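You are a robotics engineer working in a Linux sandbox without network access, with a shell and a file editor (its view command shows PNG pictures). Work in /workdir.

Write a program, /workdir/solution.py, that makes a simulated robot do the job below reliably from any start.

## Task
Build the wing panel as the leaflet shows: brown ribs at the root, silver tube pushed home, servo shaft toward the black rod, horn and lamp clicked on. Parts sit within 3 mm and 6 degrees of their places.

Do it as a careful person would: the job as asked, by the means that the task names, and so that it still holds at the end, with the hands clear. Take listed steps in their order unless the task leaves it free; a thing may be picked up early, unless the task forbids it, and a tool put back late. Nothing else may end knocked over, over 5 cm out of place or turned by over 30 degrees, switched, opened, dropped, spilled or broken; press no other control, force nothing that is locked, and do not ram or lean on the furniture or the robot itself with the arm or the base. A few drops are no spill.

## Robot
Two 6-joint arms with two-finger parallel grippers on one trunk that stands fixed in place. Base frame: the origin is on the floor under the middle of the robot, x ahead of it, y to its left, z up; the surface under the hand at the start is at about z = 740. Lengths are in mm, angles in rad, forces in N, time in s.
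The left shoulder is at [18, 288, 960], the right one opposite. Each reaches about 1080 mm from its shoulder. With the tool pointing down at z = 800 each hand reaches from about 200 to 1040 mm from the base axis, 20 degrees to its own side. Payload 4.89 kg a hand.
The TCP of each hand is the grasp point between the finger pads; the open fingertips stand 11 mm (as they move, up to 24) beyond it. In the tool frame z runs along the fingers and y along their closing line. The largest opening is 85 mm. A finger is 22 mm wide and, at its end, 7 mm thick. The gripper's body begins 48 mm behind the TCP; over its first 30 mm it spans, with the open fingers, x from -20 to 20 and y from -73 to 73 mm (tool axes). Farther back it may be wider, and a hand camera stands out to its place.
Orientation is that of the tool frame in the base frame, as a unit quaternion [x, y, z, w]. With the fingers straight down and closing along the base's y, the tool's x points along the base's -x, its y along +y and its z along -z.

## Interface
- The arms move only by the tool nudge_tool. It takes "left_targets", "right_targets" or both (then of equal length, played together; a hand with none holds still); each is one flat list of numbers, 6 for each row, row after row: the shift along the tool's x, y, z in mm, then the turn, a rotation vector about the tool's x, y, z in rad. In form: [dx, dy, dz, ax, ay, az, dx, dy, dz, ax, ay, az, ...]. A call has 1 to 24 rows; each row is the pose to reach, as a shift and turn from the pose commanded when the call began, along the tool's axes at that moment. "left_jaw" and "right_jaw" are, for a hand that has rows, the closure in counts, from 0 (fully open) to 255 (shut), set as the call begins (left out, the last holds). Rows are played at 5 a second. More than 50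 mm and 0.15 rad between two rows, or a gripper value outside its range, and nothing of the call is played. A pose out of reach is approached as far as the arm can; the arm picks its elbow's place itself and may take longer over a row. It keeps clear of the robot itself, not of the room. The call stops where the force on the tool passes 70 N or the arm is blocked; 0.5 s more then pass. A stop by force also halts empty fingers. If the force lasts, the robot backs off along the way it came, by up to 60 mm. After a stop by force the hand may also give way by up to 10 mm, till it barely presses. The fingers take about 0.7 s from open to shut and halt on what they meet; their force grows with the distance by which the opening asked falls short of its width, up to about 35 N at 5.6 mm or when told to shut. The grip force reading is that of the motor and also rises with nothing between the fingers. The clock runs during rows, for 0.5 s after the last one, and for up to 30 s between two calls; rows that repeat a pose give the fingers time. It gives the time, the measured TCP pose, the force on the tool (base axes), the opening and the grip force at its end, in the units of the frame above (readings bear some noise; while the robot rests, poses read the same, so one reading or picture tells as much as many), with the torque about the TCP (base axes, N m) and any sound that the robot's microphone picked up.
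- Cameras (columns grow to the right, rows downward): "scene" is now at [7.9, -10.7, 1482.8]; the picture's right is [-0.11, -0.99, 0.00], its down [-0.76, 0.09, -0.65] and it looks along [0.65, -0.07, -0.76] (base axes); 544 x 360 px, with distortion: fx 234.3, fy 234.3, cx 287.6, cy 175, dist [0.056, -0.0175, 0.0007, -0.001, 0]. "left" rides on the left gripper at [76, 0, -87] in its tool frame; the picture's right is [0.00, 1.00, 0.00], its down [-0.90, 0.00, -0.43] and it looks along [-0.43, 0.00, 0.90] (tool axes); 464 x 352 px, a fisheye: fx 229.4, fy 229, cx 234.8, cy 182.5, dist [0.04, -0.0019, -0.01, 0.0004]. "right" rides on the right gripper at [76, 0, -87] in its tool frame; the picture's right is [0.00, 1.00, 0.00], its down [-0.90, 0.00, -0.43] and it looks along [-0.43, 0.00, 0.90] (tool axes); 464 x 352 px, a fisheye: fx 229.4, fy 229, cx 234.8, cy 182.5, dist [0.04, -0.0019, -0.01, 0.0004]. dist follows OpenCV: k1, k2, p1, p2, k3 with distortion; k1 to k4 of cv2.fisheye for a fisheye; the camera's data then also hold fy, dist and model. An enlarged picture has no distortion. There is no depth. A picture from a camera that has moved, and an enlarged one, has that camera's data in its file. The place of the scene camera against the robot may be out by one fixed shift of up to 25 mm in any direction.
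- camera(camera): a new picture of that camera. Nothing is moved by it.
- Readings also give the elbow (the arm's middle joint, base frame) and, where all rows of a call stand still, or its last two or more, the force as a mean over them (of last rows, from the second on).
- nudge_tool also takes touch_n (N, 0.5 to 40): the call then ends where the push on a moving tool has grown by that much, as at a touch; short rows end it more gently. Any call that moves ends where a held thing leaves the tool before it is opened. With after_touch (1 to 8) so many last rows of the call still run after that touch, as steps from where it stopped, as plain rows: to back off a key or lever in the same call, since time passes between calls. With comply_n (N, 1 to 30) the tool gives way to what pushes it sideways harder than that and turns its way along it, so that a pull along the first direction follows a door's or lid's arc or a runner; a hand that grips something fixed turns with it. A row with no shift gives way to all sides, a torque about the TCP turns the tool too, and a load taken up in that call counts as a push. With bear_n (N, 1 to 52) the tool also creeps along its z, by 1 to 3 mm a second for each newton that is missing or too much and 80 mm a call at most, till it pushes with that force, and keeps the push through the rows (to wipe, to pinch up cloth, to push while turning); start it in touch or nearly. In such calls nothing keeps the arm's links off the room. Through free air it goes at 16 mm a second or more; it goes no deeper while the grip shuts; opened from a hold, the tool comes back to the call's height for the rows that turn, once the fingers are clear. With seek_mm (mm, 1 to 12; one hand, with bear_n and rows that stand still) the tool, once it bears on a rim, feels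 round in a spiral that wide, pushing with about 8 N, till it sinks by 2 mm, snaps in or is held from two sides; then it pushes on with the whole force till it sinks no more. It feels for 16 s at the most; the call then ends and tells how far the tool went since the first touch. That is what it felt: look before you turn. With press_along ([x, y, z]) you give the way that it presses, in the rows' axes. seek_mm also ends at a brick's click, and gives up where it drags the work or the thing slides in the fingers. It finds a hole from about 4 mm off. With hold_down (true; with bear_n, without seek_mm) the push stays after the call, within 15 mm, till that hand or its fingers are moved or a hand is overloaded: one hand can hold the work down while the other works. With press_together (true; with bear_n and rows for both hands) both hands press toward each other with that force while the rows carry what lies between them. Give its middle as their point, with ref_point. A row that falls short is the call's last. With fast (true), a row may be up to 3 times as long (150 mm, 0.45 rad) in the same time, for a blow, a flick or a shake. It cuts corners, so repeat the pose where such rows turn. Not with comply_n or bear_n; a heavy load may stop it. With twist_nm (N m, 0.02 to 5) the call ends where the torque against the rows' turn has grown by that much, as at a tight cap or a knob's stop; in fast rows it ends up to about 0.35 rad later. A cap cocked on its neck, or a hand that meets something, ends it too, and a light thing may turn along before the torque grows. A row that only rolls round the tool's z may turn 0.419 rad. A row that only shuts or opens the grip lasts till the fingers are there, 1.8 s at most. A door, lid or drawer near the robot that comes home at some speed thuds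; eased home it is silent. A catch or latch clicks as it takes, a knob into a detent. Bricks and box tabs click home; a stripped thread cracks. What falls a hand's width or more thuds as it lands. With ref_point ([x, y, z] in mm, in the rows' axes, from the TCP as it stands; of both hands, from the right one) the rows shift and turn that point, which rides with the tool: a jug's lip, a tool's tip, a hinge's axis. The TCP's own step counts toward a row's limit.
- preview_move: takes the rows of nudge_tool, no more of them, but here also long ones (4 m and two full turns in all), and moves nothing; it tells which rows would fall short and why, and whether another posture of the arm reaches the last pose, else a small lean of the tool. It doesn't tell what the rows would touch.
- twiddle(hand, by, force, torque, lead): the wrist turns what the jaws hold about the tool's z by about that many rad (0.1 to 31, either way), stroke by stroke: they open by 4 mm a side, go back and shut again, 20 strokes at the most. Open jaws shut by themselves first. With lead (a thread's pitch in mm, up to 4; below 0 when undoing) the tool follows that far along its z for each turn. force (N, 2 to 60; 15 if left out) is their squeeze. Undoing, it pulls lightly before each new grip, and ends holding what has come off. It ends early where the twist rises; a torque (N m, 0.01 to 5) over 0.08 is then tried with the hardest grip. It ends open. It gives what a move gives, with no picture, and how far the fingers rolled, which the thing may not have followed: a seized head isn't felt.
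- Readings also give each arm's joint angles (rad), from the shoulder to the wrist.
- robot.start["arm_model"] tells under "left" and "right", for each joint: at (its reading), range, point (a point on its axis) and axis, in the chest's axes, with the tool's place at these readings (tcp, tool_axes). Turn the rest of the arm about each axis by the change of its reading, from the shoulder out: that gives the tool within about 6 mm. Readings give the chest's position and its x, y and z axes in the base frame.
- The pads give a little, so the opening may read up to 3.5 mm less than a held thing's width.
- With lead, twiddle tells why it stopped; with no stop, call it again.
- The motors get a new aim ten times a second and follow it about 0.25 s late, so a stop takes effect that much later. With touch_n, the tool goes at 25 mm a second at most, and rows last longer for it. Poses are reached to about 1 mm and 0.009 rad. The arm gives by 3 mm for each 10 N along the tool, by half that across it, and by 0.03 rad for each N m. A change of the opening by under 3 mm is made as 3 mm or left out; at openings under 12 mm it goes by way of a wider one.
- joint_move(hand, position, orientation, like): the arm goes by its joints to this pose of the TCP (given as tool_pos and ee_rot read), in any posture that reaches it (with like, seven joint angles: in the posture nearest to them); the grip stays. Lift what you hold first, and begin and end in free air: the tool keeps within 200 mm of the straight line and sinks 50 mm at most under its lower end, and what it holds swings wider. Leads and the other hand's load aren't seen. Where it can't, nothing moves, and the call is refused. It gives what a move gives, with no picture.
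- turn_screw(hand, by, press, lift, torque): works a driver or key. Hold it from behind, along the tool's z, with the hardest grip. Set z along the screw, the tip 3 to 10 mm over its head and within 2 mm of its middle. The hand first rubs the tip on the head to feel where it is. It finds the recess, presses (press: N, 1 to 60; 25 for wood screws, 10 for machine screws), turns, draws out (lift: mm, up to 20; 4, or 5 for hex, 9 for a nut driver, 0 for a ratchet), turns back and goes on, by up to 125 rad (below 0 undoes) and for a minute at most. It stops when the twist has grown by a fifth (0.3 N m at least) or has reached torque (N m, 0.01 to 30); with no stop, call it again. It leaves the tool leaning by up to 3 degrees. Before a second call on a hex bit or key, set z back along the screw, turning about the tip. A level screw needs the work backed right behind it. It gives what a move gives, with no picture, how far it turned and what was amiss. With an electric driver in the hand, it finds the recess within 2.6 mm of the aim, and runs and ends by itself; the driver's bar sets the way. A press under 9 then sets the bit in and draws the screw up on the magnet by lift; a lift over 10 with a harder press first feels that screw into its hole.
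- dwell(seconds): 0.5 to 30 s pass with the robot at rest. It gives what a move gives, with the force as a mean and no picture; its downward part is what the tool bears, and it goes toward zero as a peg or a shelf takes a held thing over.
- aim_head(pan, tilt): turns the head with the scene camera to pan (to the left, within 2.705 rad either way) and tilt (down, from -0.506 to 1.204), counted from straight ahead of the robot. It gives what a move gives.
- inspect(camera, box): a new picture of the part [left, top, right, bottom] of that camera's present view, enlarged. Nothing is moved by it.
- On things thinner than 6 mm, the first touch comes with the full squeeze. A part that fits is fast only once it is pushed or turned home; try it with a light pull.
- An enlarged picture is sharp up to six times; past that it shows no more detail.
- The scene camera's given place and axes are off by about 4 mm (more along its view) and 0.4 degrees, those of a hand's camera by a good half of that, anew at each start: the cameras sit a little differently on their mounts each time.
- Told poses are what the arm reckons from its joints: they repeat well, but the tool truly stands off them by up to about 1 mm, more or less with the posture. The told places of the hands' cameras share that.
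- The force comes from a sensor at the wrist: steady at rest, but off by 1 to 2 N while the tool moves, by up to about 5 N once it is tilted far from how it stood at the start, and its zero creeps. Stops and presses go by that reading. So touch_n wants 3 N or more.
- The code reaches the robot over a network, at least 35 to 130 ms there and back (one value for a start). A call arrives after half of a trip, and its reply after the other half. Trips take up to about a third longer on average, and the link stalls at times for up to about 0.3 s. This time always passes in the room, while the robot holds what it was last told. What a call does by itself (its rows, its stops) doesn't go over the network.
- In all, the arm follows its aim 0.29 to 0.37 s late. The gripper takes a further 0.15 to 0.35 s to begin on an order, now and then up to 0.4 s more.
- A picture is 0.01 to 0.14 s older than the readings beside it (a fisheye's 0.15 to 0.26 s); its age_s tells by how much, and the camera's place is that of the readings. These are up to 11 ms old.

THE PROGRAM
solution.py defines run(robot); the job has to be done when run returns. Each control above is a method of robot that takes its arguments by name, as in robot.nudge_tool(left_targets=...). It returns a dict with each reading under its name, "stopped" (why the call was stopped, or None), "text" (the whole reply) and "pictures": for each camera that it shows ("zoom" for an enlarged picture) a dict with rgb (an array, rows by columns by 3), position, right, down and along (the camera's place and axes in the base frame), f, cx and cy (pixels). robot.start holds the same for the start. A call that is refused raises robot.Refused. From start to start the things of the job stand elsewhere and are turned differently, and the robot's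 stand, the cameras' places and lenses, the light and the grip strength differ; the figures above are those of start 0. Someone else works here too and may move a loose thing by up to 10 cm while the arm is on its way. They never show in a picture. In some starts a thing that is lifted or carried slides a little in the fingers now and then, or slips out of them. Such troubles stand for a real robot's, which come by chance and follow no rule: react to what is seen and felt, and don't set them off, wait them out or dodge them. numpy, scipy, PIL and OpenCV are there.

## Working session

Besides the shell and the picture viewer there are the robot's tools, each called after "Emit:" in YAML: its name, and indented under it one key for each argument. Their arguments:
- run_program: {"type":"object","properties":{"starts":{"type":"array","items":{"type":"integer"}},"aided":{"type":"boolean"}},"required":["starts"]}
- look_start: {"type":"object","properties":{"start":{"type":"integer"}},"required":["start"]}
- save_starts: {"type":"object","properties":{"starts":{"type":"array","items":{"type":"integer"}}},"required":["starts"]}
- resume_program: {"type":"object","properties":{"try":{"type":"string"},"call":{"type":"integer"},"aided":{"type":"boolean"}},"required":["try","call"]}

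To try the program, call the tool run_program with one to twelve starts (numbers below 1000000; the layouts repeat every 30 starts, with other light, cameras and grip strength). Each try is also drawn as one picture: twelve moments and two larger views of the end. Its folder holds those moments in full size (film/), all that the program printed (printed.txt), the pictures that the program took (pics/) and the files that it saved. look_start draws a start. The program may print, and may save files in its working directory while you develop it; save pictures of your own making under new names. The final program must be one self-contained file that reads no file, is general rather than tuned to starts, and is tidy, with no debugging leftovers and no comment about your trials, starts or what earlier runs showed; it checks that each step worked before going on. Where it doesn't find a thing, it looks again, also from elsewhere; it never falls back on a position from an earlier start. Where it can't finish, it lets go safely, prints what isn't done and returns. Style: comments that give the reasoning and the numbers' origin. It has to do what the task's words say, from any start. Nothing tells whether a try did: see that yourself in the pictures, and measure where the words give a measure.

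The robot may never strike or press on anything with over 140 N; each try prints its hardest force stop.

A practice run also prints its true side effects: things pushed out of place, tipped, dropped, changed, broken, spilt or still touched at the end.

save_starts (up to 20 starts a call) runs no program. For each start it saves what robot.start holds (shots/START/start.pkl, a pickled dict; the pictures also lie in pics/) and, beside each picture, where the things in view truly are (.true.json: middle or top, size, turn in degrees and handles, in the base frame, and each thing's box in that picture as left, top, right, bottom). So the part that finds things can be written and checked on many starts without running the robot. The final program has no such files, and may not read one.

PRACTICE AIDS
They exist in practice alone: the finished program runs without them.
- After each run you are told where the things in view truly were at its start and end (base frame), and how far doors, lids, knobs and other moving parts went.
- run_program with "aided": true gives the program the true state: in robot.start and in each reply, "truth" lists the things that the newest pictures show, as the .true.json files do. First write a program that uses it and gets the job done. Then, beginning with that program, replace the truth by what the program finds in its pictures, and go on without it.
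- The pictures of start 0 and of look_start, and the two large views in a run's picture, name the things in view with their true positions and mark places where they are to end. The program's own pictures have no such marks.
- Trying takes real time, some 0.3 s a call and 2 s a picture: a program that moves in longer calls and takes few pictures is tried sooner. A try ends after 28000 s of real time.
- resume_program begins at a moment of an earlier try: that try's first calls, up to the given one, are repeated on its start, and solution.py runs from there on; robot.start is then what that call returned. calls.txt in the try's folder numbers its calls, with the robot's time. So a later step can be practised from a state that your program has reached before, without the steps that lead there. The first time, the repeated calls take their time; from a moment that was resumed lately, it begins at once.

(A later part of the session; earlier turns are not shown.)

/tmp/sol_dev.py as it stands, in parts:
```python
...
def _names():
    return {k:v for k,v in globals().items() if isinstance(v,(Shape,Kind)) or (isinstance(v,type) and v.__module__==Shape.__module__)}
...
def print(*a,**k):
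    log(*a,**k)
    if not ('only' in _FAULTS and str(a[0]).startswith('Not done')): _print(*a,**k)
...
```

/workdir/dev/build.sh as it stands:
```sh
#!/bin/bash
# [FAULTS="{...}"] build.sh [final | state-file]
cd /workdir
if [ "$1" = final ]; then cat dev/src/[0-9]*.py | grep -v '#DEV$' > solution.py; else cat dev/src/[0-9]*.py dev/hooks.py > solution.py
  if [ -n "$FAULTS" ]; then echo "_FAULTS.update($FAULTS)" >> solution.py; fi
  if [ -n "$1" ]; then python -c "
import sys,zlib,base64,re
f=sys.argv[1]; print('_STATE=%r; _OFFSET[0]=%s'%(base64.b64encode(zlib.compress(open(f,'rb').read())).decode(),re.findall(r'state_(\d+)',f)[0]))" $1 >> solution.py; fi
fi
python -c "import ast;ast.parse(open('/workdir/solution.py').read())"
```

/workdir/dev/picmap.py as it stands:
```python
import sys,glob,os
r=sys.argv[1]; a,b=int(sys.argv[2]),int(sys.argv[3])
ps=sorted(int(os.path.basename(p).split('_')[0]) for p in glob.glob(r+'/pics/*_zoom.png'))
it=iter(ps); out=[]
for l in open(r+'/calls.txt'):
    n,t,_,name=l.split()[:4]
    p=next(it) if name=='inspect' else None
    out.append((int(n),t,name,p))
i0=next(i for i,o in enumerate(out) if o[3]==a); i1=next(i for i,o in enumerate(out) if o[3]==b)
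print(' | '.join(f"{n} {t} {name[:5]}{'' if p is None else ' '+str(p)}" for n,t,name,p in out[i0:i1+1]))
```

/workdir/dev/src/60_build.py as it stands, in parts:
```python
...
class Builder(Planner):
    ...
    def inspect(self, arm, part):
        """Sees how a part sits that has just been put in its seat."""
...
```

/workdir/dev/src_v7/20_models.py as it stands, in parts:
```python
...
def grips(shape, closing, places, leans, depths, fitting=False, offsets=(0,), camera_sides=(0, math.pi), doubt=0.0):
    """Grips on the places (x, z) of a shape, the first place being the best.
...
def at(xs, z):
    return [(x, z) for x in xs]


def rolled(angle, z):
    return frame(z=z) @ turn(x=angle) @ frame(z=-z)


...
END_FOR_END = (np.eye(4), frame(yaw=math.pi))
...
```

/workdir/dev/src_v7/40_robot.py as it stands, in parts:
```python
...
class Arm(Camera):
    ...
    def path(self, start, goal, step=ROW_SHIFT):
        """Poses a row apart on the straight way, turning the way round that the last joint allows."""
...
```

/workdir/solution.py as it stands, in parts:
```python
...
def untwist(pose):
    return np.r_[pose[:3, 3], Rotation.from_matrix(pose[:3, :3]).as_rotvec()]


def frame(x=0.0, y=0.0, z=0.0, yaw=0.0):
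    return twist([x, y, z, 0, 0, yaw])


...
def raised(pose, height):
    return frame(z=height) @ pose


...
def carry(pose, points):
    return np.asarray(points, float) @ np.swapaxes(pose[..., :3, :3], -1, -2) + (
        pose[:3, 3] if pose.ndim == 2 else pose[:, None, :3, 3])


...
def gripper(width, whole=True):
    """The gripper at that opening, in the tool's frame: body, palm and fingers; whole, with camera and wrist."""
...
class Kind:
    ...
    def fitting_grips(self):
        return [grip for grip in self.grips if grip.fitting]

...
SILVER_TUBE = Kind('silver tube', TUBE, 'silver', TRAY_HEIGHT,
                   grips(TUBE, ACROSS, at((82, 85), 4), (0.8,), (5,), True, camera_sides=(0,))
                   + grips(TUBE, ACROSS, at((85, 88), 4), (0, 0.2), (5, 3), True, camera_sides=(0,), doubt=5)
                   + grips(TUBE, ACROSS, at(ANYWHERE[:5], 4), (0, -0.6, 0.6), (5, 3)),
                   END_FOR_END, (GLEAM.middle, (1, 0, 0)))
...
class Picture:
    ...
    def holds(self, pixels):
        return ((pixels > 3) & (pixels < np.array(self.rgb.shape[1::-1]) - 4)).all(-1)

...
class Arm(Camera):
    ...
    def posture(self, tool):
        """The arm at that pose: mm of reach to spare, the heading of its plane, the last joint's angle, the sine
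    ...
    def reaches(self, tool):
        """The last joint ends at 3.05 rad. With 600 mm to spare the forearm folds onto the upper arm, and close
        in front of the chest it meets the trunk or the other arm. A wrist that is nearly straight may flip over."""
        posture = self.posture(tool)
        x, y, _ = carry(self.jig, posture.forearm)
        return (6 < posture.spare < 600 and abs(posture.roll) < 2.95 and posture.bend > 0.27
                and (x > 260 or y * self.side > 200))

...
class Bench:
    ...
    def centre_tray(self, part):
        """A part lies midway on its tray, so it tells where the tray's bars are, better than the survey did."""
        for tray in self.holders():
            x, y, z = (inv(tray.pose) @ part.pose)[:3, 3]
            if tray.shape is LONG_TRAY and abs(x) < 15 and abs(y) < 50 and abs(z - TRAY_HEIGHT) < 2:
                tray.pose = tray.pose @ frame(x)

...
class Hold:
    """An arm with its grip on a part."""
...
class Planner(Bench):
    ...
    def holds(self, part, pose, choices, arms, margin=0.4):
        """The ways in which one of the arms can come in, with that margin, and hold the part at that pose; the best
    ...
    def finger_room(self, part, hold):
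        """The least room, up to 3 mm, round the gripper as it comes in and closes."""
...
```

View /tmp/m.png

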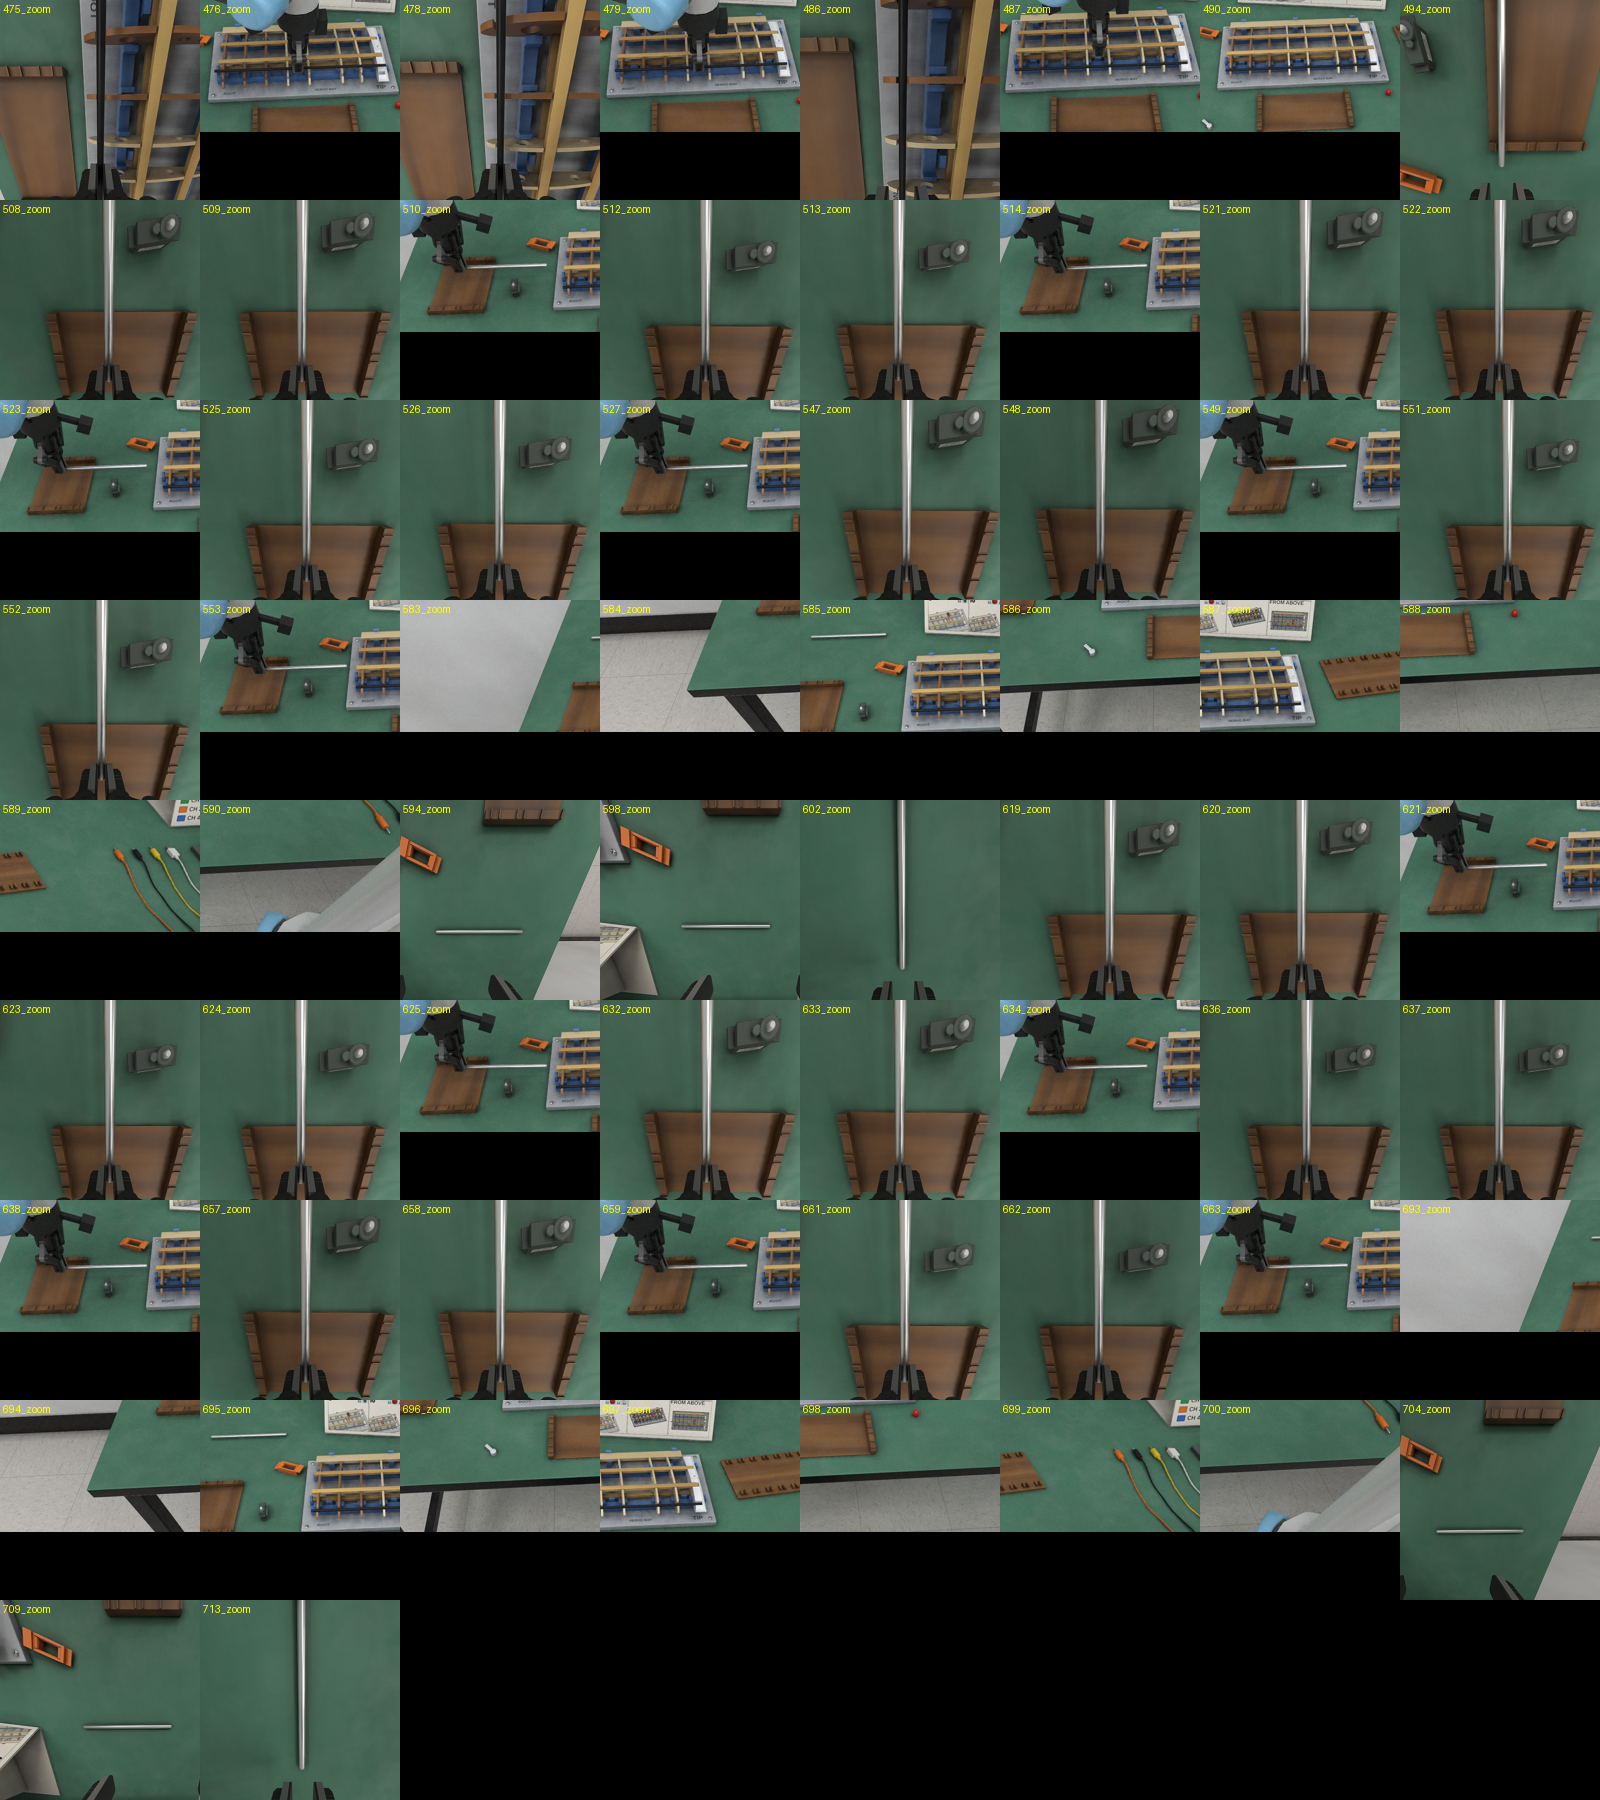

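```bash
cd /workdir && sed -n '/^def grips/,/^SPRUCE_SPAR/p;/^SILVER_TUBE/,/^SERVO_MOUNT/p' dev/src/20_models.py; sed -n '/^class Kind/,/^def /p' dev/src/20_models.py; for f in runs/0[345]*/log.txt; do g=$(awk '/^== silver tube/{p=1;next} /^== /{p=0} p' $f | grep "grasp" | head -1 | sed 's/  */ /g' | cut -c1-110); [ -n "$g" ] && echo "$(dirname $f | cut -c6-) $g $(awk '/^== silver tube/{p=1;next} /^== /{p=0} p' $f | grep -c 'feel')"; done
```

```text
def grips(shape, closing, places, leans, depths, fitting=False, offsets=(0,), camera_sides=(0, math.pi), doubt=0.0):
    """Grips on the places (x, z) of a shape, the first place being the best.

    The tool leans about the closing line, and the place lies so deep between the pads and so far off their middle."""
    found = []
    for (rank, (x, z)), lean, side, depth, offset in product(enumerate(places), leans, camera_sides, depths, offsets):
        contact = frame(x, 0, z) @ closing
        tips = contact @ turn(y=lean) @ frame(yaw=side) @ DOWN @ frame(offset, 0, depth)
        points = carry(inv(tips), np.vstack([shape.points, shape.skin[0]]))
        between = points[(abs(points[:, 0]) < PAD) & (points[:, 2] < 0) & (points[:, 2] > -38), 1]
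        width = np.ptp(between)
        tool = tips @ frame(0, between.min() + width / 2, -fingertip(width))
        cost = doubt + 0.3 * rank + 3 * (1 / depth - 1 / depths[0]) + abs(offset) / 6
        found.append(Grip(tool, inv(tool) @ contact, width, cost, fitting))
    return found


@dataclass(frozen=True, eq=False)
class Release:
    pose: np.ndarray        # of the part as it is let go, over the origin
    rest: float             # the slant at which it comes to lie
    topple: float           # the angle by which it tips till then
    cost: float


@dataclass(frozen=True, eq=False)
class Kind:
    """What there is to know about one sort of part."""
    name: str
    shape: Shape
    colour: str
    shelf: float                        # the height at which it is laid out
    grips: list
    likenesses: tuple = (np.eye(4),)    # turns after which it is the same part
    axis: tuple = None                  # a point and the direction of the line that it is round about

    @property
    def fitting_grips(self):
        return [grip for grip in self.grips if grip.fitting]

    @cached_property
    def releases(self):
        """The ways to let the part go on the table; the more upright it ends and the less it topples, the better.

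        A small part can be let go tilted, if it would tip onto the same side from 0.17 rad more or less."""
        shape, found = self.shape, []
        if shape.radius > 50:
            poses = [np.eye(4), *(shape.settle(turn(x=angle)) for angle in (math.pi / 2, -math.pi / 2))]
        else:
            poses = [turn(*axis * angle) for axis, angle in product(np.eye(3)[:2], FINELY_ROUND)
                     if np.ptp([slant(shape.settle(turn(*axis * (angle + off)))) for off in (-0.17, 0, 0.17)]) < 0.2]
        for pose in poses:
            rest = shape.settle(pose)
            topple = norm(arc(pose[2, :3], rest[2, :3]))
            pose = shifted(pose, -np.r_[carry(pose, shape.middle)[:2], shape.bottom(pose)])
            found += [Release(pose @ likeness, round(slant(rest), 1), topple, 3 * slant(rest) + 6 * topple)
                      for likeness in self.likenesses]
        return found

    def plain(self, pose):
        """Of the poses that look the same, the most upright; a round part is turned till its y is level."""
        if self.axis:
            point, direction = carry(pose, self.axis[0]), pose[:3, :3] @ self.axis[1]
            level = np.cross(UP, direction)
            if norm(level) > 0.1:
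                pose = pivoted(pose, point, direction * math.atan2(np.cross(pose[:3, 1], level) @ direction,
                                                                   pose[:3, 1] @ level))
        return min((pose @ likeness for likeness in self.likenesses), key=lambda pose: round(slant(pose), 3))


def at(xs, z):
    return [(x, z) for x in xs]


def rolled(angle, z):
    return frame(z=z) @ turn(x=angle) @ frame(z=-z)


# With its fitting grips a part is taken as it is laid out. The others set it right after a fall: a long part is
# handed to the other hand, and a small one turns by a quarter as the tool swings from one side to the other.
STEEP = (0, -0.2, 0.2, -0.4, 0.4)
EITHER_FACE = (0, -0.35, 0.35, math.pi, math.pi - 0.35, math.pi + 0.35)
FINELY_ROUND = np.arange(48) * math.tau / 48
ALL_ROUND = FINELY_ROUND[::2]
CORNERS = (0, -5, 5, -8.5, 8.5)     # close to the table, a leaning tool gets at a small part only with a corner
END_FOR_END = (np.eye(4), frame(yaw=math.pi))
GAPS = (6.5, 51.5, -51)             # where the fingers on a long part pass between ribs, saddles and rests
ANYWHERE = (0, 30, -30, 60, -60, 90, -90, 120, -120, 150, -150)


def foil_grips(shape, z, depths):
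    """By the faces, or by top and bottom, preferably where those run nearly parallel."""
    return (grips(shape, ACROSS, at((0, -10, 10, 25, -30, 40, -48), z), STEEP, (9, 5), True)
            + grips(shape, ACROSS, at((-25, 0, 25, -50, 50), 10), (-0.7, 0.7, *EITHER_FACE[3:]), (7, 1))
            + grips(shape, EDGEWISE, at((-25, -10, -42, 12, 42, -58, 58), 10), EITHER_FACE, depths))


def askew_grips():
    """For a rib that lies aslant on the rack, where the tool cannot lean with it: the fingers go round both edges."""
    return [grip for skew in (0.25, -0.25, 0.5, -0.5, 0.7, -0.7)
            for grip in grips(RIB, EDGEWISE @ turn(x=skew), at((-10, -25, 8), 14), (0, math.pi),
                              14 * abs(math.sin(skew)) + np.array([3, 1, 0]), doubt=1 + 3 * abs(skew))]


def small_grips(shape, z, lengthwise_z, skews=(0,)):
    """From all round, with either closing line that lets the part turn upright; the third gets it out of a corner."""
    found = grips(shape, ACROSS, [(0, z)], FINELY_ROUND, (5, 2.7), offsets=CORNERS)
    for skew in skews:
        found += grips(shape, frame(yaw=skew) @ LENGTHWISE, [(0, lengthwise_z)], ALL_ROUND, (5, 2.7), offsets=CORNERS)
    return found + grips(shape, EDGEWISE, [(0, shape.middle[2])], ALL_ROUND, (5, 2.7, 1), offsets=CORNERS[:3], doubt=1)


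def level_grips(shape, pose):
    """For a small part that rests askew: from straight above, closing level through its centre of weight."""
    (x, _, z), level = shape.balance[0], inv(pose) @ frame(*pose[:3, 3], yaw_of(pose))
    return [grip for closing in (ACROSS, LENGTHWISE)
            for grip in grips(shape, level @ closing, [(x, z)], (0, -0.4, 0.4), (4, 2.5), offsets=CORNERS[:3], doubt=6)]


SPRUCE_SPAR = Kind('spar', SPAR, 'spruce', TRAY_HEIGHT,
SILVER_TUBE = Kind('silver tube', TUBE, 'silver', TRAY_HEIGHT,
                   grips(TUBE, ACROSS, at((82, 85), 4), (0.8,), (5,), True, camera_sides=(0,))
                   + grips(TUBE, ACROSS, at((85, 88), 4), (0, 0.2), (5, 3), True, camera_sides=(0,), doubt=5)
                   + grips(TUBE, ACROSS, at(ANYWHERE[:5], 4), (0, -0.6, 0.6), (5, 3)),
                   END_FOR_END, (GLEAM.middle, (1, 0, 0)))
SERVO_MOUNT = Kind('servo mount', MOUNT, 'orange', 0.0,
class Kind:
    """What there is to know about one sort of part."""
    name: str
    shape: Shape
    colour: str
    shelf: float                        # the height at which it is laid out
    grips: list
    likenesses: tuple = (np.eye(4),)    # turns after which it is the same part
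    axis: tuple = None                  # a point and the direction of the line that it is round about

    @property
    def fitting_grips(self):
        return [grip for grip in self.grips if grip.fitting]

    @cached_property
    def releases(self):
        """The ways to let the part go on the table; the more upright it ends and the less it topples, the better.

        A small part can be let go tilted, if it would tip onto the same side from 0.17 rad more or less."""
        shape, found = self.shape, []
        if shape.radius > 50:
            poses = [np.eye(4), *(shape.settle(turn(x=angle)) for angle in (math.pi / 2, -math.pi / 2))]
        else:
            poses = [turn(*axis * angle) for axis, angle in product(np.eye(3)[:2], FINELY_ROUND)
                     if np.ptp([slant(shape.settle(turn(*axis * (angle + off)))) for off in (-0.17, 0, 0.17)]) < 0.2]
        for pose in poses:
            rest = shape.settle(pose)
            topple = norm(arc(pose[2, :3], rest[2, :3]))
            pose = shifted(pose, -np.r_[carry(pose, shape.middle)[:2], shape.bottom(pose)])
            found += [Release(pose @ likeness, round(slant(rest), 1), topple, 3 * slant(rest) + 6 * topple)
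                      for likeness in self.likenesses]
        return found

    def plain(self, pose):
        """Of the poses that look the same, the most upright; a round part is turned till its y is level."""
        if self.axis:
            point, direction = carry(pose, self.axis[0]), pose[:3, :3] @ self.axis[1]
            level = np.cross(UP, direction)
            if norm(level) > 0.1:
                pose = pivoted(pose, point, direction * math.atan2(np.cross(pose[:3, 1], level) @ direction,
                                                                   pose[:3, 1] @ level))
        return min((pose @ likeness for likeness in self.likenesses), key=lambda pose: round(slant(pose), 3))


def at(xs, z):
041_start15  grasp left [85. 0. 4.] dir [-0.72 0. -0.7 ] w 8.0 lean 0.79 roll 0.0 cost 3.8 call 721 2
041_start18  grasp left [85. 0. 4.] dir [-0.72 0. -0.7 ] w 8.0 lean 0.8 roll -0.04 cost 4.2 call 506 1
041_start9  grasp left [85. 0. 4.] dir [-0.72 0. -0.7 ] w 8.0 lean 0.8 roll -2.87 cost 4.6 call 602 1
042_start0  grasp left [88. 0. 4.] dir [ 0. 0. -1.] w 8.0 lean 0.0 roll -0.09 cost 5.4 call 447 1
042_start2  grasp left [88. 0. 4.] dir [ 0. 0. -1.] w 8.0 lean 0.0 roll -0.03 cost 5.4 call 417 1
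042_start3  grasp left [85. 0. 4.] dir [-0.72 0. -0.7 ] w 8.0 lean 0.8 roll 0.05 cost 3.8 call 433 1
042_start4  grasp left [85. 0. 4.] dir [-0.72 0. -0.7 ] w 8.0 lean 0.8 roll -0.08 cost 3.7 call 503 1
042_start5  grasp left [88. 0. 4.] dir [ 0. 0. -1.] w 8.0 lean 0.0 roll -0.09 cost 5.4 call 418 1
042_start6  grasp left [85. 0. 4.] dir [-0.72 0. -0.7 ] w 8.0 lean 0.8 roll -0.2 cost 3.7 call 424 1
042_start7  grasp left [88. 0. 4.] dir [ 0. 0. -1.] w 8.0 lean 0.0 roll -0.07 cost 5.5 call 421 1
043_start1  grasp left [85. 0. 4.] dir [-0.72 0. -0.7 ] w 8.0 lean 0.8 roll -0.06 cost 4.0 call 265 1
044_start10  grasp left [85. 0. 4.] dir [-0.72 0. -0.7 ] w 8.0 lean 0.8 roll 2.55 cost 3.9 call 457 1
044_start12  grasp left [88. 0. 4.] dir [ 0. 0. -1.] w 8.0 lean 0.0 roll 0.01 cost 5.4 call 482 1
044_start13  grasp left [85. 0. 4.] dir [-0.72 0. -0.7 ] w 8.0 lean 0.8 roll -0.11 cost 3.7 call 485 1
044_start14  grasp left [85. 0. 4.] dir [-0.72 0. -0.7 ] w 8.0 lean 0.8 roll -0.07 cost 3.7 call 458 1
044_start15  grasp left [85. 0. 4.] dir [-0.72 0. -0.7 ] w 8.0 lean 0.8 roll -0.03 cost 4.1 call 465 1
044_start16  grasp left [85. 0. 4.] dir [-0.72 0. -0.7 ] w 8.0 lean 0.8 roll 0.04 cost 4.4 call 468 1
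044_start17  grasp left [85. 0. 4.] dir [-0.72 0. -0.7 ] w 8.0 lean 0.8 roll 2.43 cost 3.9 call 459 1
044_start18  grasp left [85. 0. 4.] dir [-0.72 0. -0.7 ] w 8.0 lean 0.8 roll -0.03 cost 4.4 call 461 1
044_start19  grasp left [85. 0. 4.] dir [-0.72 0. -0.7 ] w 8.0 lean 0.8 roll 2.45 cost 3.9 call 456 1
045_start11  grasp left [85. 0. 4.] dir [-0.72 0. -0.7 ] w 8.0 lean 0.8 roll 2.69 cost 3.9 call 647 1
045_start5  grasp left [88. 0. 4.] dir [ 0. 0. -1.] w 8.0 lean 0.0 roll -0.1 cost 5.4 call 526 1
045_start7  grasp left [88. 0. 4.] dir [ 0. 0. -1.] w 8.0 lean 0.0 roll -0.07 cost 5.4 call 602 1
045_start8  grasp left [88. 0. 4.] dir [ 0. 0. -1.] w 8.0 lean 0.0 roll -0.06 cost 5.4 call 848 1
045_start9  grasp left [85. 0. 4.] dir [-0.72 0. -0.7 ] w 8.0 lean 0.8 roll -2.88 cost 5.0 call 779 1
050_start21  grasp left [85. 0. 4.] dir [-0.72 0. -0.7 ] w 8.0 lean 0.8 roll -0.07 cost 4.3 call 460 1
050_start22  grasp left [85. 0. 4.] dir [-0.72 0. -0.7 ] w 8.0 lean 0.8 roll -0.05 cost 3.8 call 459 1
050_start24  grasp left [85. 0. 4.] dir [-0.72 0. -0.7 ] w 8.0 lean 0.8 roll 2.89 cost 4.7 call 454 1
054_start25  grasp left [85. 0. 4.] dir [-0.72 0. -0.7 ] w 8.0 lean 0.8 roll 2.51 cost 3.9 call 485 1
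054_start27  grasp left [85. 0. 4.] dir [-0.72 0. -0.7 ] w 8.0 lean 0.8 roll -0.2 cost 3.7 call 488 1
054_start55  grasp left [85. 0. 4.] dir [-0.72 0. -0.7 ] w 8.0 lean 0.8 roll 2.51 cost 3.9 call 470 3
```

```bash
cd /workdir && sed -n '/    def standoff/,/    def stopover/p' dev/src/55_plan.py | grep -v "#DEV"
```

```text
    def standoff(self, hold, least):
        """The tool's pose on its way in, at that distance or as much more as keeps it clear of all."""
        fingers = gripper(round(hold.opening))
        return next((tool for tool in map(hold.backed, range(least, 90, 5)) if self.room(fingers, tool) > 8),
                    hold.backed(max(least, 60)))

    def seating(self, part, take, target):
        """The hold with which the part, so taken, goes onto the target; or None.

        Once the part is held, it will do if the fingertips graze the jig, since a touch ends the way down."""
        margin = -0.9 if take.arm.held is part else 0.4
        return next(self.holds(part, target, [take.grip] * take.grip.fitting, [take.arm], margin), None)

    def handover(self, part, take, seatings):
        """The hold in mid-air with which the other hand takes the part over, for one of its seatings; or None."""
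        giver, taker = take.arm, self.partner(take.arm)
        for seating, likeness in product(seatings[taker], part.kind.likenesses):
            grip = replace(seating.grip, tool=likeness @ seating.grip.tool)
            tools = take.grip.tool, grip.tool
            # The wrists, 242 mm behind the TCPs, are bulky and need to be well apart.
            apart = carry(tools[0], (0, 0, -242)) - carry(tools[1], (0, 0, -242))
            hands = gripper(round(take.opening)), gripper(round(grip.width + PLAYS[0]))
            if norm(apart) < 280 or any(
                    hands[0].gap(hands[1], frame(z=first) @ inv(tools[0]) @ tools[1] @ frame(z=-second), 5) < 5
                    for first, second in ((0, 0), (0, 20), (0, 45), (20, 0), (45, 0))):
                continue
            # The tools meet in a V in front of the robot, each leaning to its own side.
            up = -unit(tools[0][:3, 2] + tools[1][:3, 2])
            leftward = unit(apart - up * (apart @ up)) * giver.side
            meeting = np.eye(4)
            meeting[:3, :3] = np.cross(leftward, up), leftward, up
            meeting = meeting @ frame(*-np.mean([carry(tool, (0, 0, 20)) for tool in tools], axis=0))
            for height, yaw in product((90, 130, 190), (0, -0.3, 0.3, -0.6, 0.6, -0.8, 0.8)):
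                pose = inv(taker.jig) @ frame(470, 0, TABLE + height, yaw) @ meeting
                if (all(arm.reaches(pose @ tool) and arm.reaches(pose @ tool @ frame(z=-WAITING))
                        and slant(pose @ tool @ DOWN) < 1.7
                        and self.room(hand, pose @ tool, part, enough=25) >= 25
                        and self.room(FOREARM_END, frame(*arm.posture(pose @ tool).forearm)) >= 12
                        for arm, tool, hand in zip((giver, taker), tools, hands))
                        and self.room(part.shape, pose, part, enough=30) >= 30):
                    return Hold(taker, grip, pose, seating.cost + abs(yaw))
        return None

    def seatings(self, part, target):
        return {arm: list(islice(self.holds(part, target, part.kind.fitting_grips, [arm]), 40)) for arm in self.arms}

    @staticmethod
    def releases(part, take, target=None):
        """The ways to let go of the part, so taken, the best first. With a target, it must end more upright."""
        found, grip = [], take.grip
        steepest = math.inf if target is None else max(slant(take.pose) - 0.5, 0)
        for release in part.kind.releases:
            if release.rest <= steepest and -release.pose[2, :3] @ grip.tool[:3, 2] > math.cos(STEEPEST):
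                # Where the gripper reaches below the part, that is let fall the last few mm.
                tool = release.pose @ grip.tool
                fall = max(0.0, 1.5 - gripper(round(grip.width)).bottom(tool))
                if fall < 11:
                    found.append(replace(release, pose=raised(release.pose, fall),
                                         cost=release.cost + grip.cost + 4 * slant(tool @ DOWN) + fall / 3))
        return sorted(found, key=lambda release: release.cost)

    def free_places(self, part, release, near, margin):
        """Poses of the part, let go so, with that margin of bare mat round it; those near the point first."""
        corners, margin = carry(release.pose, part.shape.corners), margin + release.topple * part.shape.radius
        footprint = box(*np.linspace(corners.min(0) - margin, corners.max(0) + margin, 7).T[:2], (0,))
        spots = box(*(range(low, high, 30) for low, high in WORK_AREA), (0,))
        spots = spots[np.argsort(norm(spots - near, axis=1))]
        places = twist([(*spot, 0, 0, yaw) for spot in spots for yaw in ALL_ROUND[::3]])
        bare = sample(self.overview.layers('mat'), self.overview.pixels(footprint, places))[..., 3].min(1) > 0.3
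        return places[bare] @ release.pose

    def stopover(self, part, take, target=None):
```

```bash
cd /workdir && dev/build.sh >/dev/null; ls dev/*.py | tr '\n' ' '; sed -n 1,25p dev/plan_case.py 2>/dev/null; for r in 045_start5 045_start7 045_start8 044_start12 042_start2 042_start0; do echo $r $(grep "== silver tube" runs/$r/log.txt) $(ls runs/$r/state_$(grep "== silver tube" runs/$r/log.txt | awk '{print $5}').pkl); done; sed -n '/    def best_take/,/    def obstacle/p' dev/src/55_plan.py | grep -v "#DEV"
```

```text
dev/calls.py dev/cases.py dev/changes.py dev/dbg.py dev/disc.py dev/ed.py dev/ends.py dev/fars.py dev/final_v6.py dev/final_v7.py dev/hooks.py dev/judge.py dev/lenw.py dev/lint.py dev/m_jig.py dev/m_parts.py dev/m_parts2.py dev/m_parts3.py dev/mont.py dev/parfit.py dev/picmap.py dev/routes.py dev/routes2.py dev/rp.py dev/sheet.py dev/track.py dev/v1.py dev/xlib.py 045_start5 == silver tube call 519 t 712.4 runs/045_start5/state_519.pkl
045_start7 == silver tube call 595 t 820.8 runs/045_start7/state_595.pkl
045_start8 == silver tube call 841 t 1379.8 runs/045_start8/state_841.pkl
044_start12 == silver tube call 475 t 721.5 runs/044_start12/state_475.pkl
042_start2 == silver tube call 410 t 528.2 runs/042_start2/state_410.pkl
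042_start0 == silver tube call 440 t 571.7 runs/042_start0/state_440.pkl
    def best_take(takes, onward):
        """The take for which the worse of it and of the step that follows is best; or None."""
        best, least = None, FREE
        for take in takes:
            if take.cost >= least:
                break
            step = onward(take)
            if step and max(take.cost, step.cost) < least:
                best, least = take, max(take.cost, step.cost)
        return best

    def direct(self, part, pose, target, arms):
        return self.best_take(self.holds(part, pose, part.kind.fitting_grips, arms),
                              lambda take: self.seating(part, take, target))

    def choose_take(self, part, target, arms):
        """The best way for one of the arms to take the part on its way to the target, or aside if there is none;
        or None."""
        self.centre_tray(part)
        choices = part.kind.grips + (level_grips(part.shape, part.pose) if part.shape.radius < 50 else [])

        def best(onward):
            return self.best_take(self.holds(part, part.pose, choices, arms), onward)

        take = None
        if target is not None:
            take = self.direct(part, part.pose, target, arms)
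            if take is None and part.shape.radius > 50:
                seatings = self.seatings(part, target)
                take = best(lambda take: self.handover(part, take, seatings))
            take = take or best(lambda take: next(iter(self.releases(part, take, target)), None))
        # Failing all else, any grip will do that gets the part out to a free place.
        return take or best(lambda take: next(iter(self.releases(part, take)), None))

    def obstacle(self, part, target):
```

```bash
cd /workdir && cat > /tmp/t.py <<'E'
import sys,importlib.util,numpy as np,glob,re
sp=importlib.util.spec_from_file_location('solution','solution.py'); s=importlib.util.module_from_spec(sp); sys.modules['solution']=s; sp.loader.exec_module(s)
import builtins
class R: n=0; replay=True
def load(p):
    import pickle,io
    names={**s._names(),'robot':R()}
    class U(pickle.Unpickler):
        def persistent_load(self,k): return s.gripper(*k) if isinstance(k,tuple) else names[k]
        def find_class(self,m,n):
            return getattr(s,n) if hasattr(s,n) and not m.startswith(('numpy','scipy','builtins','collections','copyreg')) else super().find_class(m,n)
    return U(open(p,'rb')).load()
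if __name__=='__main__':
  for p in ['045_start5/state_519','045_start7/state_595','045_start8/state_841','044_start12/state_475','042_start2/state_410','042_start0/state_440','050_start22/state_452']:
    try: b=load(f'runs/{p}.pkl')
    except Exception as e: print(p,e); continue
    part=next(t for t in b.things if t.kind is s.SILVER_TUBE); target=s.frame(22,-40,40,np.pi/2); arm=b.left
    b.centre_tray(part)
    print(p,'jig',arm.jig[:3,3].round(),'tube',(s.untwist(part.pose)*s.DEG)[[0,1,2,5]].round())
    for g in s.SILVER_TUBE.fitting_grips[:2]:
        for L in s.END_FOR_END:
            tool=part.pose@L@g.tool
            h=s.Hold(arm,g,part.pose@L); rooms=[]
            for h.play in s.PLAYS: rooms.append(round(b.finger_room(part,h),1))
            po=arm.posture(tool)
            print('   pick',tool[:3,3].round(),'reach',arm.reaches(tool),arm.reaches(s.raised(tool,45)),round(po.spare),round(po.roll,2),round(po.bend,2),s.carry(arm.jig,po.forearm).round(),'room',rooms)
        print('   seat',[round(h.cost,1) for h in b.holds(part,target,[g],[arm])])
E
cp /tmp/t.py dev/state.py; python /tmp/t.py 2>&1 | sed 's/  */ /g'
```

```text
045_start5/state_519 jig [668. 264. 738.] tube [ 88. 145. 14. 3.]
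 pick [184. 150. 31.] reach False False -71 -0.06 1.0 [ 956. 414. 1009.] room [0.6, 0.5, 0.5]
 pick [ -7. 141. 31.] reach False False 469 2.99 0.99 [419. 378. 868.] room [0.6, 0.6, 0.6]
 seat [3.3]
 pick [187. 150. 31.] reach False False -74 -0.06 1.0 [ 959. 414. 1009.] room [2.7, 2.7, 2.0]
 pick [-10. 141. 31.] reach False False 472 2.99 0.99 [416. 378. 868.] room [2.7, 2.7, 2.0]
 seat [3.6]
045_start7/state_595 jig [669. 165. 739.] tube [ 40. 223. 14. 4.]
 pick [136. 229. 31.] reach False False -22 -0.04 1.0 [ 907. 397. 1010.] room [0.7, 0.6, 0.6]
 pick [-55. 217. 31.] reach False False 514 3.03 0.99 [370. 354. 867.] room [0.8, 0.7, 0.7]
 seat [3.3]
 pick [139. 229. 31.] reach False False -25 -0.04 1.0 [ 910. 397. 1010.] room [2.7, 2.7, 2.0]
 pick [-58. 217. 31.] reach False False 517 3.03 0.99 [368. 354. 867.] room [2.9, 2.8, 2.0]
 seat [3.6]
045_start8/state_841 jig [668. 265. 739.] tube [ 34. 195. 14. 11.]
 pick [128. 213. 31.] reach False False -15 -0.04 1.0 [ 898. 496. 1010.] room [0.7, 0.6, 0.6]
 pick [-60. 176. 31.] reach False False 519 3.05 1.0 [371. 385. 867.] room [0.7, 0.7, 0.7]
 seat [3.3]
 pick [131. 214. 31.] reach False False -18 -0.04 1.0 [ 901. 497. 1010.] room [2.8, 2.7, 2.0]
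 pick [-63. 175. 31.] reach False False 522 3.05 1.0 [368. 384. 867.] room [2.8, 2.8, 2.0]
 seat [3.6]
044_start12/state_475 jig [769. 266. 739.] tube [ 50. 150. 14. 10.]
 pick [144. 167. 31.] reach False False -131 0.01 1.0 [1016. 452. 1011.] room [0.7, 0.6, 0.6]
 pick [-44. 133. 31.] reach False False 397 -3.13 1.0 [486. 356. 868.] room [0.7, 0.7, 0.7]
 seat [3.3]
 pick [147. 167. 31.] reach False False -134 0.01 1.0 [1019. 452. 1011.] room [2.7, 2.7, 2.0]
 pick [-47. 132. 31.] reach False False 400 -3.13 1.0 [483. 355. 868.] room [2.9, 2.8, 2.0]
 seat [3.6]
042_start2/state_410 jig [668. 116. 740.] tube [ 12. 192. 14. -0.]
 pick [108. 191. 31.] reach False False 0 -0.02 1.0 [ 878. 306. 1012.] room [0.8, 0.7, 0.7]
 pick [-84. 192. 31.] reach False False 529 3.1 1.0 [340. 303. 868.] room [0.7, 0.7, 0.7]
 seat [3.3]
 pick [111. 191. 31.] reach False False -3 -0.02 1.0 [ 881. 306. 1012.] room [2.9, 2.8, 2.0]
 pick [-87. 192. 31.] reach False False 532 3.1 1.0 [337. 303. 868.] room [2.9, 2.8, 2.0]
 seat [3.6]
042_start0/state_440 jig [719. 115. 739.] tube [-43. 206. 14. -2.]
 pick [ 53. 203. 31.] reach False False 2 -0.05 1.0 [ 877. 309. 1011.] room [0.7, 0.6, 0.6]
 pick [-138. 210. 31.] reach False False 538 3.02 0.99 [338. 324. 868.] room [0.7, 0.7, 0.7]
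 seat [3.3]
 pick [ 56. 203. 31.] reach False False -1 -0.05 1.0 [ 880. 309. 1011.] room [2.8, 2.8, 2.0]
 pick [-141. 210. 31.] reach False False 541 3.02 0.99 [335. 324. 868.] room [2.9, 2.8, 2.0]
 seat [3.6]
050_start22/state_452 [Errno 2] No such file or directory: 'runs/050_start22/state_452.pkl'
```

```bash
cd /workdir && FAULTS="{'limit':560}" dev/build.sh && grep -n "limit" dev/hooks.py | head -5; python dev/picmap.py runs/055_start32 508 553 | cut -c1-1200
```

```text
129:    _LIMIT[0]=self.link.robot.n+_FAULTS.get('limit',330)
465 622.3 inspe 508 | 466 622.4 inspe 509 | 467 622.5 inspe 510 | 468 624.3 nudge | 469 624.4 inspe 512 | 470 624.5 inspe 513 | 471 624.6 inspe 514 | 472 626.4 nudge | 473 631.6 nudge | 474 636.7 nudge | 475 638.2 nudge | 476 639.6 nudge | 477 640.8 nudge | 478 640.9 inspe 521 | 479 641.0 inspe 522 | 480 641.1 inspe 523 | 481 642.9 nudge | 482 643.0 inspe 525 | 483 643.1 inspe 526 | 484 643.3 inspe 527 | 485 645.0 nudge | 486 650.2 nudge | 487 655.3 nudge | 488 656.8 nudge | 489 658.0 nudge | 490 660.1 nudge | 491 661.2 nudge | 492 663.6 nudge | 493 664.8 nudge | 494 667.0 nudge | 495 668.1 nudge | 496 670.5 nudge | 497 671.7 nudge | 498 673.8 nudge | 499 675.0 nudge | 500 677.2 nudge | 501 678.6 nudge | 502 679.7 nudge | 503 679.8 inspe 547 | 504 680.0 inspe 548 | 505 680.1 inspe 549 | 506 681.9 nudge | 507 682.0 inspe 551 | 508 682.1 inspe 552 | 509 682.2 inspe 553
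```

Emit:
run_program:
  starts: [32]
  aided: true

```text
start 32: the program ran to its end; ended at 873 s after 632 calls; force stops 0; side effects: none; picture: runs/056_start32/film.png
truly, at the start (base frame, mm): spruce spar middle [494.0, -50.0, 757.0], turned -90.0 degrees; spruce spar middle [528.0, -50.0, 757.0], turned -90.0 degrees; spruce spar middle [562.0, -50.0, 757.0], turned -90.0 degrees; plywood rib middle [743.0, -448.0, 759.0], turned -84.0 degrees; plywood rib middle [733.0, -359.0, 759.0], turned -84.0 degrees; plywood rib middle [750.0, -508.0, 759.0], turned -84.0 degrees; balsa rib middle [730.0, -329.0, 759.0], turned -84.0 degrees; balsa rib middle [740.0, -418.0, 759.0], turned -84.0 degrees; balsa rib middle [747.0, -478.0, 759.0], turned -84.0 degrees; balsa rib middle [737.0, -389.0, 759.0], turned -84.0 degrees; white wing tip middle [549.0, -458.0, 757.0], turned -144.0 degrees; carbon rod middle [679.0, 343.0, 757.0], turned 0.0 degrees; aluminium joiner tube middle [679.0, 307.0, 758.0], turned 0.0 degrees; trailing edge strip middle [680.0, 386.0, 756.0], turned 0.0 degrees; servo mount middle [794.0, 193.0, 747.0], turned -23.0 degrees; aileron servo middle [657.0, 233.0, 757.0], turned 7.0 degrees
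truly, at the end (base frame, mm): spruce spar middle [729.0, -48.0, 787.0], turned -90.0 degrees; spruce spar middle [669.0, -48.0, 795.0], turned -90.0 degrees; spruce spar middle [668.0, -48.0, 773.0], turned -90.0 degrees; plywood rib middle [694.0, 70.0, 784.0], turned -90.0 degrees; plywood rib middle [694.0, 115.0, 784.0], turned -90.0 degrees; plywood rib middle [694.0, 25.0, 784.0], turned -90.0 degrees; balsa rib middle [694.0, -20.0, 784.0], turned -90.0 degrees; balsa rib middle [694.0, -135.0, 784.0], turned -90.0 degrees; balsa rib middle [694.0, -175.0, 784.0], turned -90.0 degrees; balsa rib middle [694.0, -65.0, 784.0], turned -90.0 degrees; white wing tip middle [694.0, -221.0, 787.0], turned -90.0 degrees; carbon rod middle [623.0, -47.0, 788.0], turned -90.0 degrees; aluminium joiner tube middle [690.0, 76.0, 783.0], turned 90.0 degrees; trailing edge strip middle [792.0, -42.0, 772.0], turned -90.0 degrees; servo mount middle [700.0, -100.0, 793.0], turned -90.0 degrees; aileron servo middle [700.0, -100.0, 797.0], turned 0.0 degrees
The wing panel is built.
OFF: []
```

```bash
cd /workdir && cat > /tmp/t2.py <<'E'
import sys; sys.path.insert(0,'dev')
from state import *
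import re,os
sts=['045_start5/state_519','045_start7/state_595','045_start8/state_841','044_start12/state_475','042_start2/state_410','042_start0/state_440']
for p in sts:
    b=load(f'runs/{p}.pkl')
    part=next(t for t in b.things if t.kind is s.SILVER_TUBE); arm=b.left
    b.centre_tray(part); print(p)
    for g in [s.SILVER_TUBE.fitting_grips[1]]+s.grips(s.TUBE,s.ACROSS,s.at((88,),4),(0.8,),(5,),True,camera_sides=(0,)):
      out=[]
      for phi in (-0.4,-0.3,-0.2,0.2,0.3,0.4):
        L=s.END_FOR_END[1]@s.rolled(phi,4)
        tool=part.pose@L@g.tool
        if tool[0,3]>part.pose[0,3]: L=s.rolled(phi,4); tool=part.pose@L@g.tool
        h=s.Hold(arm,g,part.pose@L); rooms=[]
        for h.play in s.PLAYS: rooms.append(round(float(b.finger_room(part,h)),1))
        po=arm.posture(tool)
        out.append(f"{phi}: {int(arm.reaches(tool) and arm.reaches(s.raised(tool,45)))} r{po.roll:.2f} {rooms}")
      print('  ',' | '.join(out))
E
python /tmp/t2.py
```

```text
045_start5/state_519
   -0.4: 1 r2.82 [-0.0, -0.1, 0.3] | -0.3: 1 r2.87 [0.3, 0.2, 0.2] | -0.2: 1 r2.91 [1.2, 1.2, 1.2] | 0.2: 0 r3.07 [0.8, 0.7, 0.7] | 0.3: 0 r3.10 [-0.2, -0.2, 0.2] | 0.4: 0 r3.14 [-0.5, -0.1, -0.0]
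   -0.4: 1 r2.82 [1.2, 2.0, 2.0] | -0.3: 1 r2.87 [2.4, 2.4, 2.0] | -0.2: 1 r2.91 [3.0, 2.9, 2.0] | 0.2: 0 r3.07 [2.4, 2.5, 2.0] | 0.3: 0 r3.10 [2.0, 1.9, 1.9] | 0.4: 0 r3.14 [1.2, 1.9, 2.0]
045_start7/state_595
   -0.4: 1 r2.87 [-0.3, -0.1, -0.1] | -0.3: 1 r2.92 [0.5, 0.4, 0.4] | -0.2: 0 r2.96 [1.3, 1.2, 1.2] | 0.2: 0 r3.10 [0.7, 1.2, 1.2] | 0.3: 0 r3.13 [0.1, 0.4, 0.3] | 0.4: 0 r-3.12 [-0.2, -0.1, 0.1]
   -0.4: 1 r2.87 [1.1, 1.9, 2.0] | -0.3: 1 r2.92 [2.3, 2.6, 2.0] | -0.2: 0 r2.96 [2.7, 2.7, 2.0] | 0.2: 0 r3.10 [2.8, 2.7, 2.0] | 0.3: 0 r3.13 [2.2, 2.2, 2.0] | 0.4: 0 r-3.12 [1.1, 1.9, 2.0]
045_start8/state_841
   -0.4: 1 r2.90 [-0.2, -0.2, -0.0] | -0.3: 1 r2.94 [0.4, 0.4, 0.4] | -0.2: 0 r2.98 [1.3, 1.2, 1.2] | 0.2: 0 r3.12 [0.6, 1.1, 1.1] | 0.3: 0 r-3.13 [0.1, 0.3, 0.3] | 0.4: 0 r-3.10 [-0.3, -0.2, 0.1]
   -0.4: 1 r2.90 [1.1, 1.8, 2.0] | -0.3: 1 r2.94 [2.3, 2.6, 2.0] | -0.2: 0 r2.98 [2.8, 2.7, 2.0] | 0.2: 0 r3.12 [2.7, 2.7, 2.0] | 0.3: 0 r-3.13 [2.2, 2.2, 2.0] | 0.4: 0 r-3.10 [1.1, 1.8, 2.0]
044_start12/state_475
   -0.4: 0 r2.96 [-0.2, -0.1, -0.1] | -0.3: 0 r3.01 [0.5, 0.4, 0.4] | -0.2: 0 r3.06 [1.3, 1.2, 1.2] | 0.2: 0 r-3.04 [0.7, 1.1, 1.1] | 0.3: 0 r-2.99 [0.1, 0.3, 0.3] | 0.4: 1 r-2.95 [-0.3, -0.1, 0.1]
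   -0.4: 0 r2.96 [1.1, 1.9, 2.0] | -0.3: 0 r3.01 [2.3, 2.6, 2.0] | -0.2: 0 r3.06 [2.8, 2.7, 2.0] | 0.2: 0 r-3.04 [2.7, 2.7, 2.0] | 0.3: 0 r-3.00 [2.2, 2.2, 2.0] | 0.4: 1 r-2.95 [1.1, 1.9, 2.0]
042_start2/state_410
   -0.4: 1 r2.95 [-0.1, -0.2, -0.2] | -0.3: 0 r2.99 [0.5, 0.5, 0.5] | -0.2: 0 r3.03 [1.3, 1.3, 1.2] | 0.2: 0 r-3.11 [0.6, 1.1, 1.1] | 0.3: 0 r-3.08 [0.3, 0.3, 0.3] | 0.4: 0 r-3.05 [-0.2, -0.1, 0.3]
   -0.4: 0 r2.95 [1.1, 1.9, 2.0] | -0.3: 0 r2.99 [2.3, 2.7, 2.0] | -0.2: 0 r3.03 [2.7, 2.7, 2.0] | 0.2: 0 r-3.12 [2.8, 2.7, 2.0] | 0.3: 0 r-3.08 [2.3, 2.4, 2.0] | 0.4: 0 r-3.05 [1.1, 1.9, 2.0]
042_start0/state_440
   -0.4: 1 r2.87 [-0.0, -0.1, -0.1] | -0.3: 1 r2.91 [0.7, 0.6, 0.6] | -0.2: 1 r2.95 [1.2, 1.4, 1.1] | 0.2: 0 r3.08 [0.7, 1.1, 1.1] | 0.3: 0 r3.11 [0.3, 0.2, 0.2] | 0.4: 0 r3.14 [-0.1, -0.1, 0.3]
   -0.4: 1 r2.87 [1.2, 1.9, 2.0] | -0.3: 1 r2.91 [2.4, 2.6, 2.0] | -0.2: 1 r2.95 [2.6, 2.6, 2.0] | 0.2: 0 r3.08 [2.8, 2.8, 2.0] | 0.3: 0 r3.10 [2.4, 2.4, 2.0] | 0.4: 0 r3.13 [1.2, 1.9, 2.0]
```

```bash
cd /workdir && cat > solution.py <<'E'
def run(robot):
    s=robot.start
    print(s['left_tool_pos'],s['left_ee_rot'],s['left_wrist_force'],s['stopped'])
    r=robot.camera(camera='scene')
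    for t in r.get('truth') or []:
        if 'tube' in t['name'] or 'plywood' in t['name']: print(t)
        if 'tube' in t['name']: b=t['box']
    robot.inspect(camera='scene',box=[int(b[2]-45),int(b[1]-30),int(b[2]+46),int(b[1]+30)])
E
```

```text
(no output)
```

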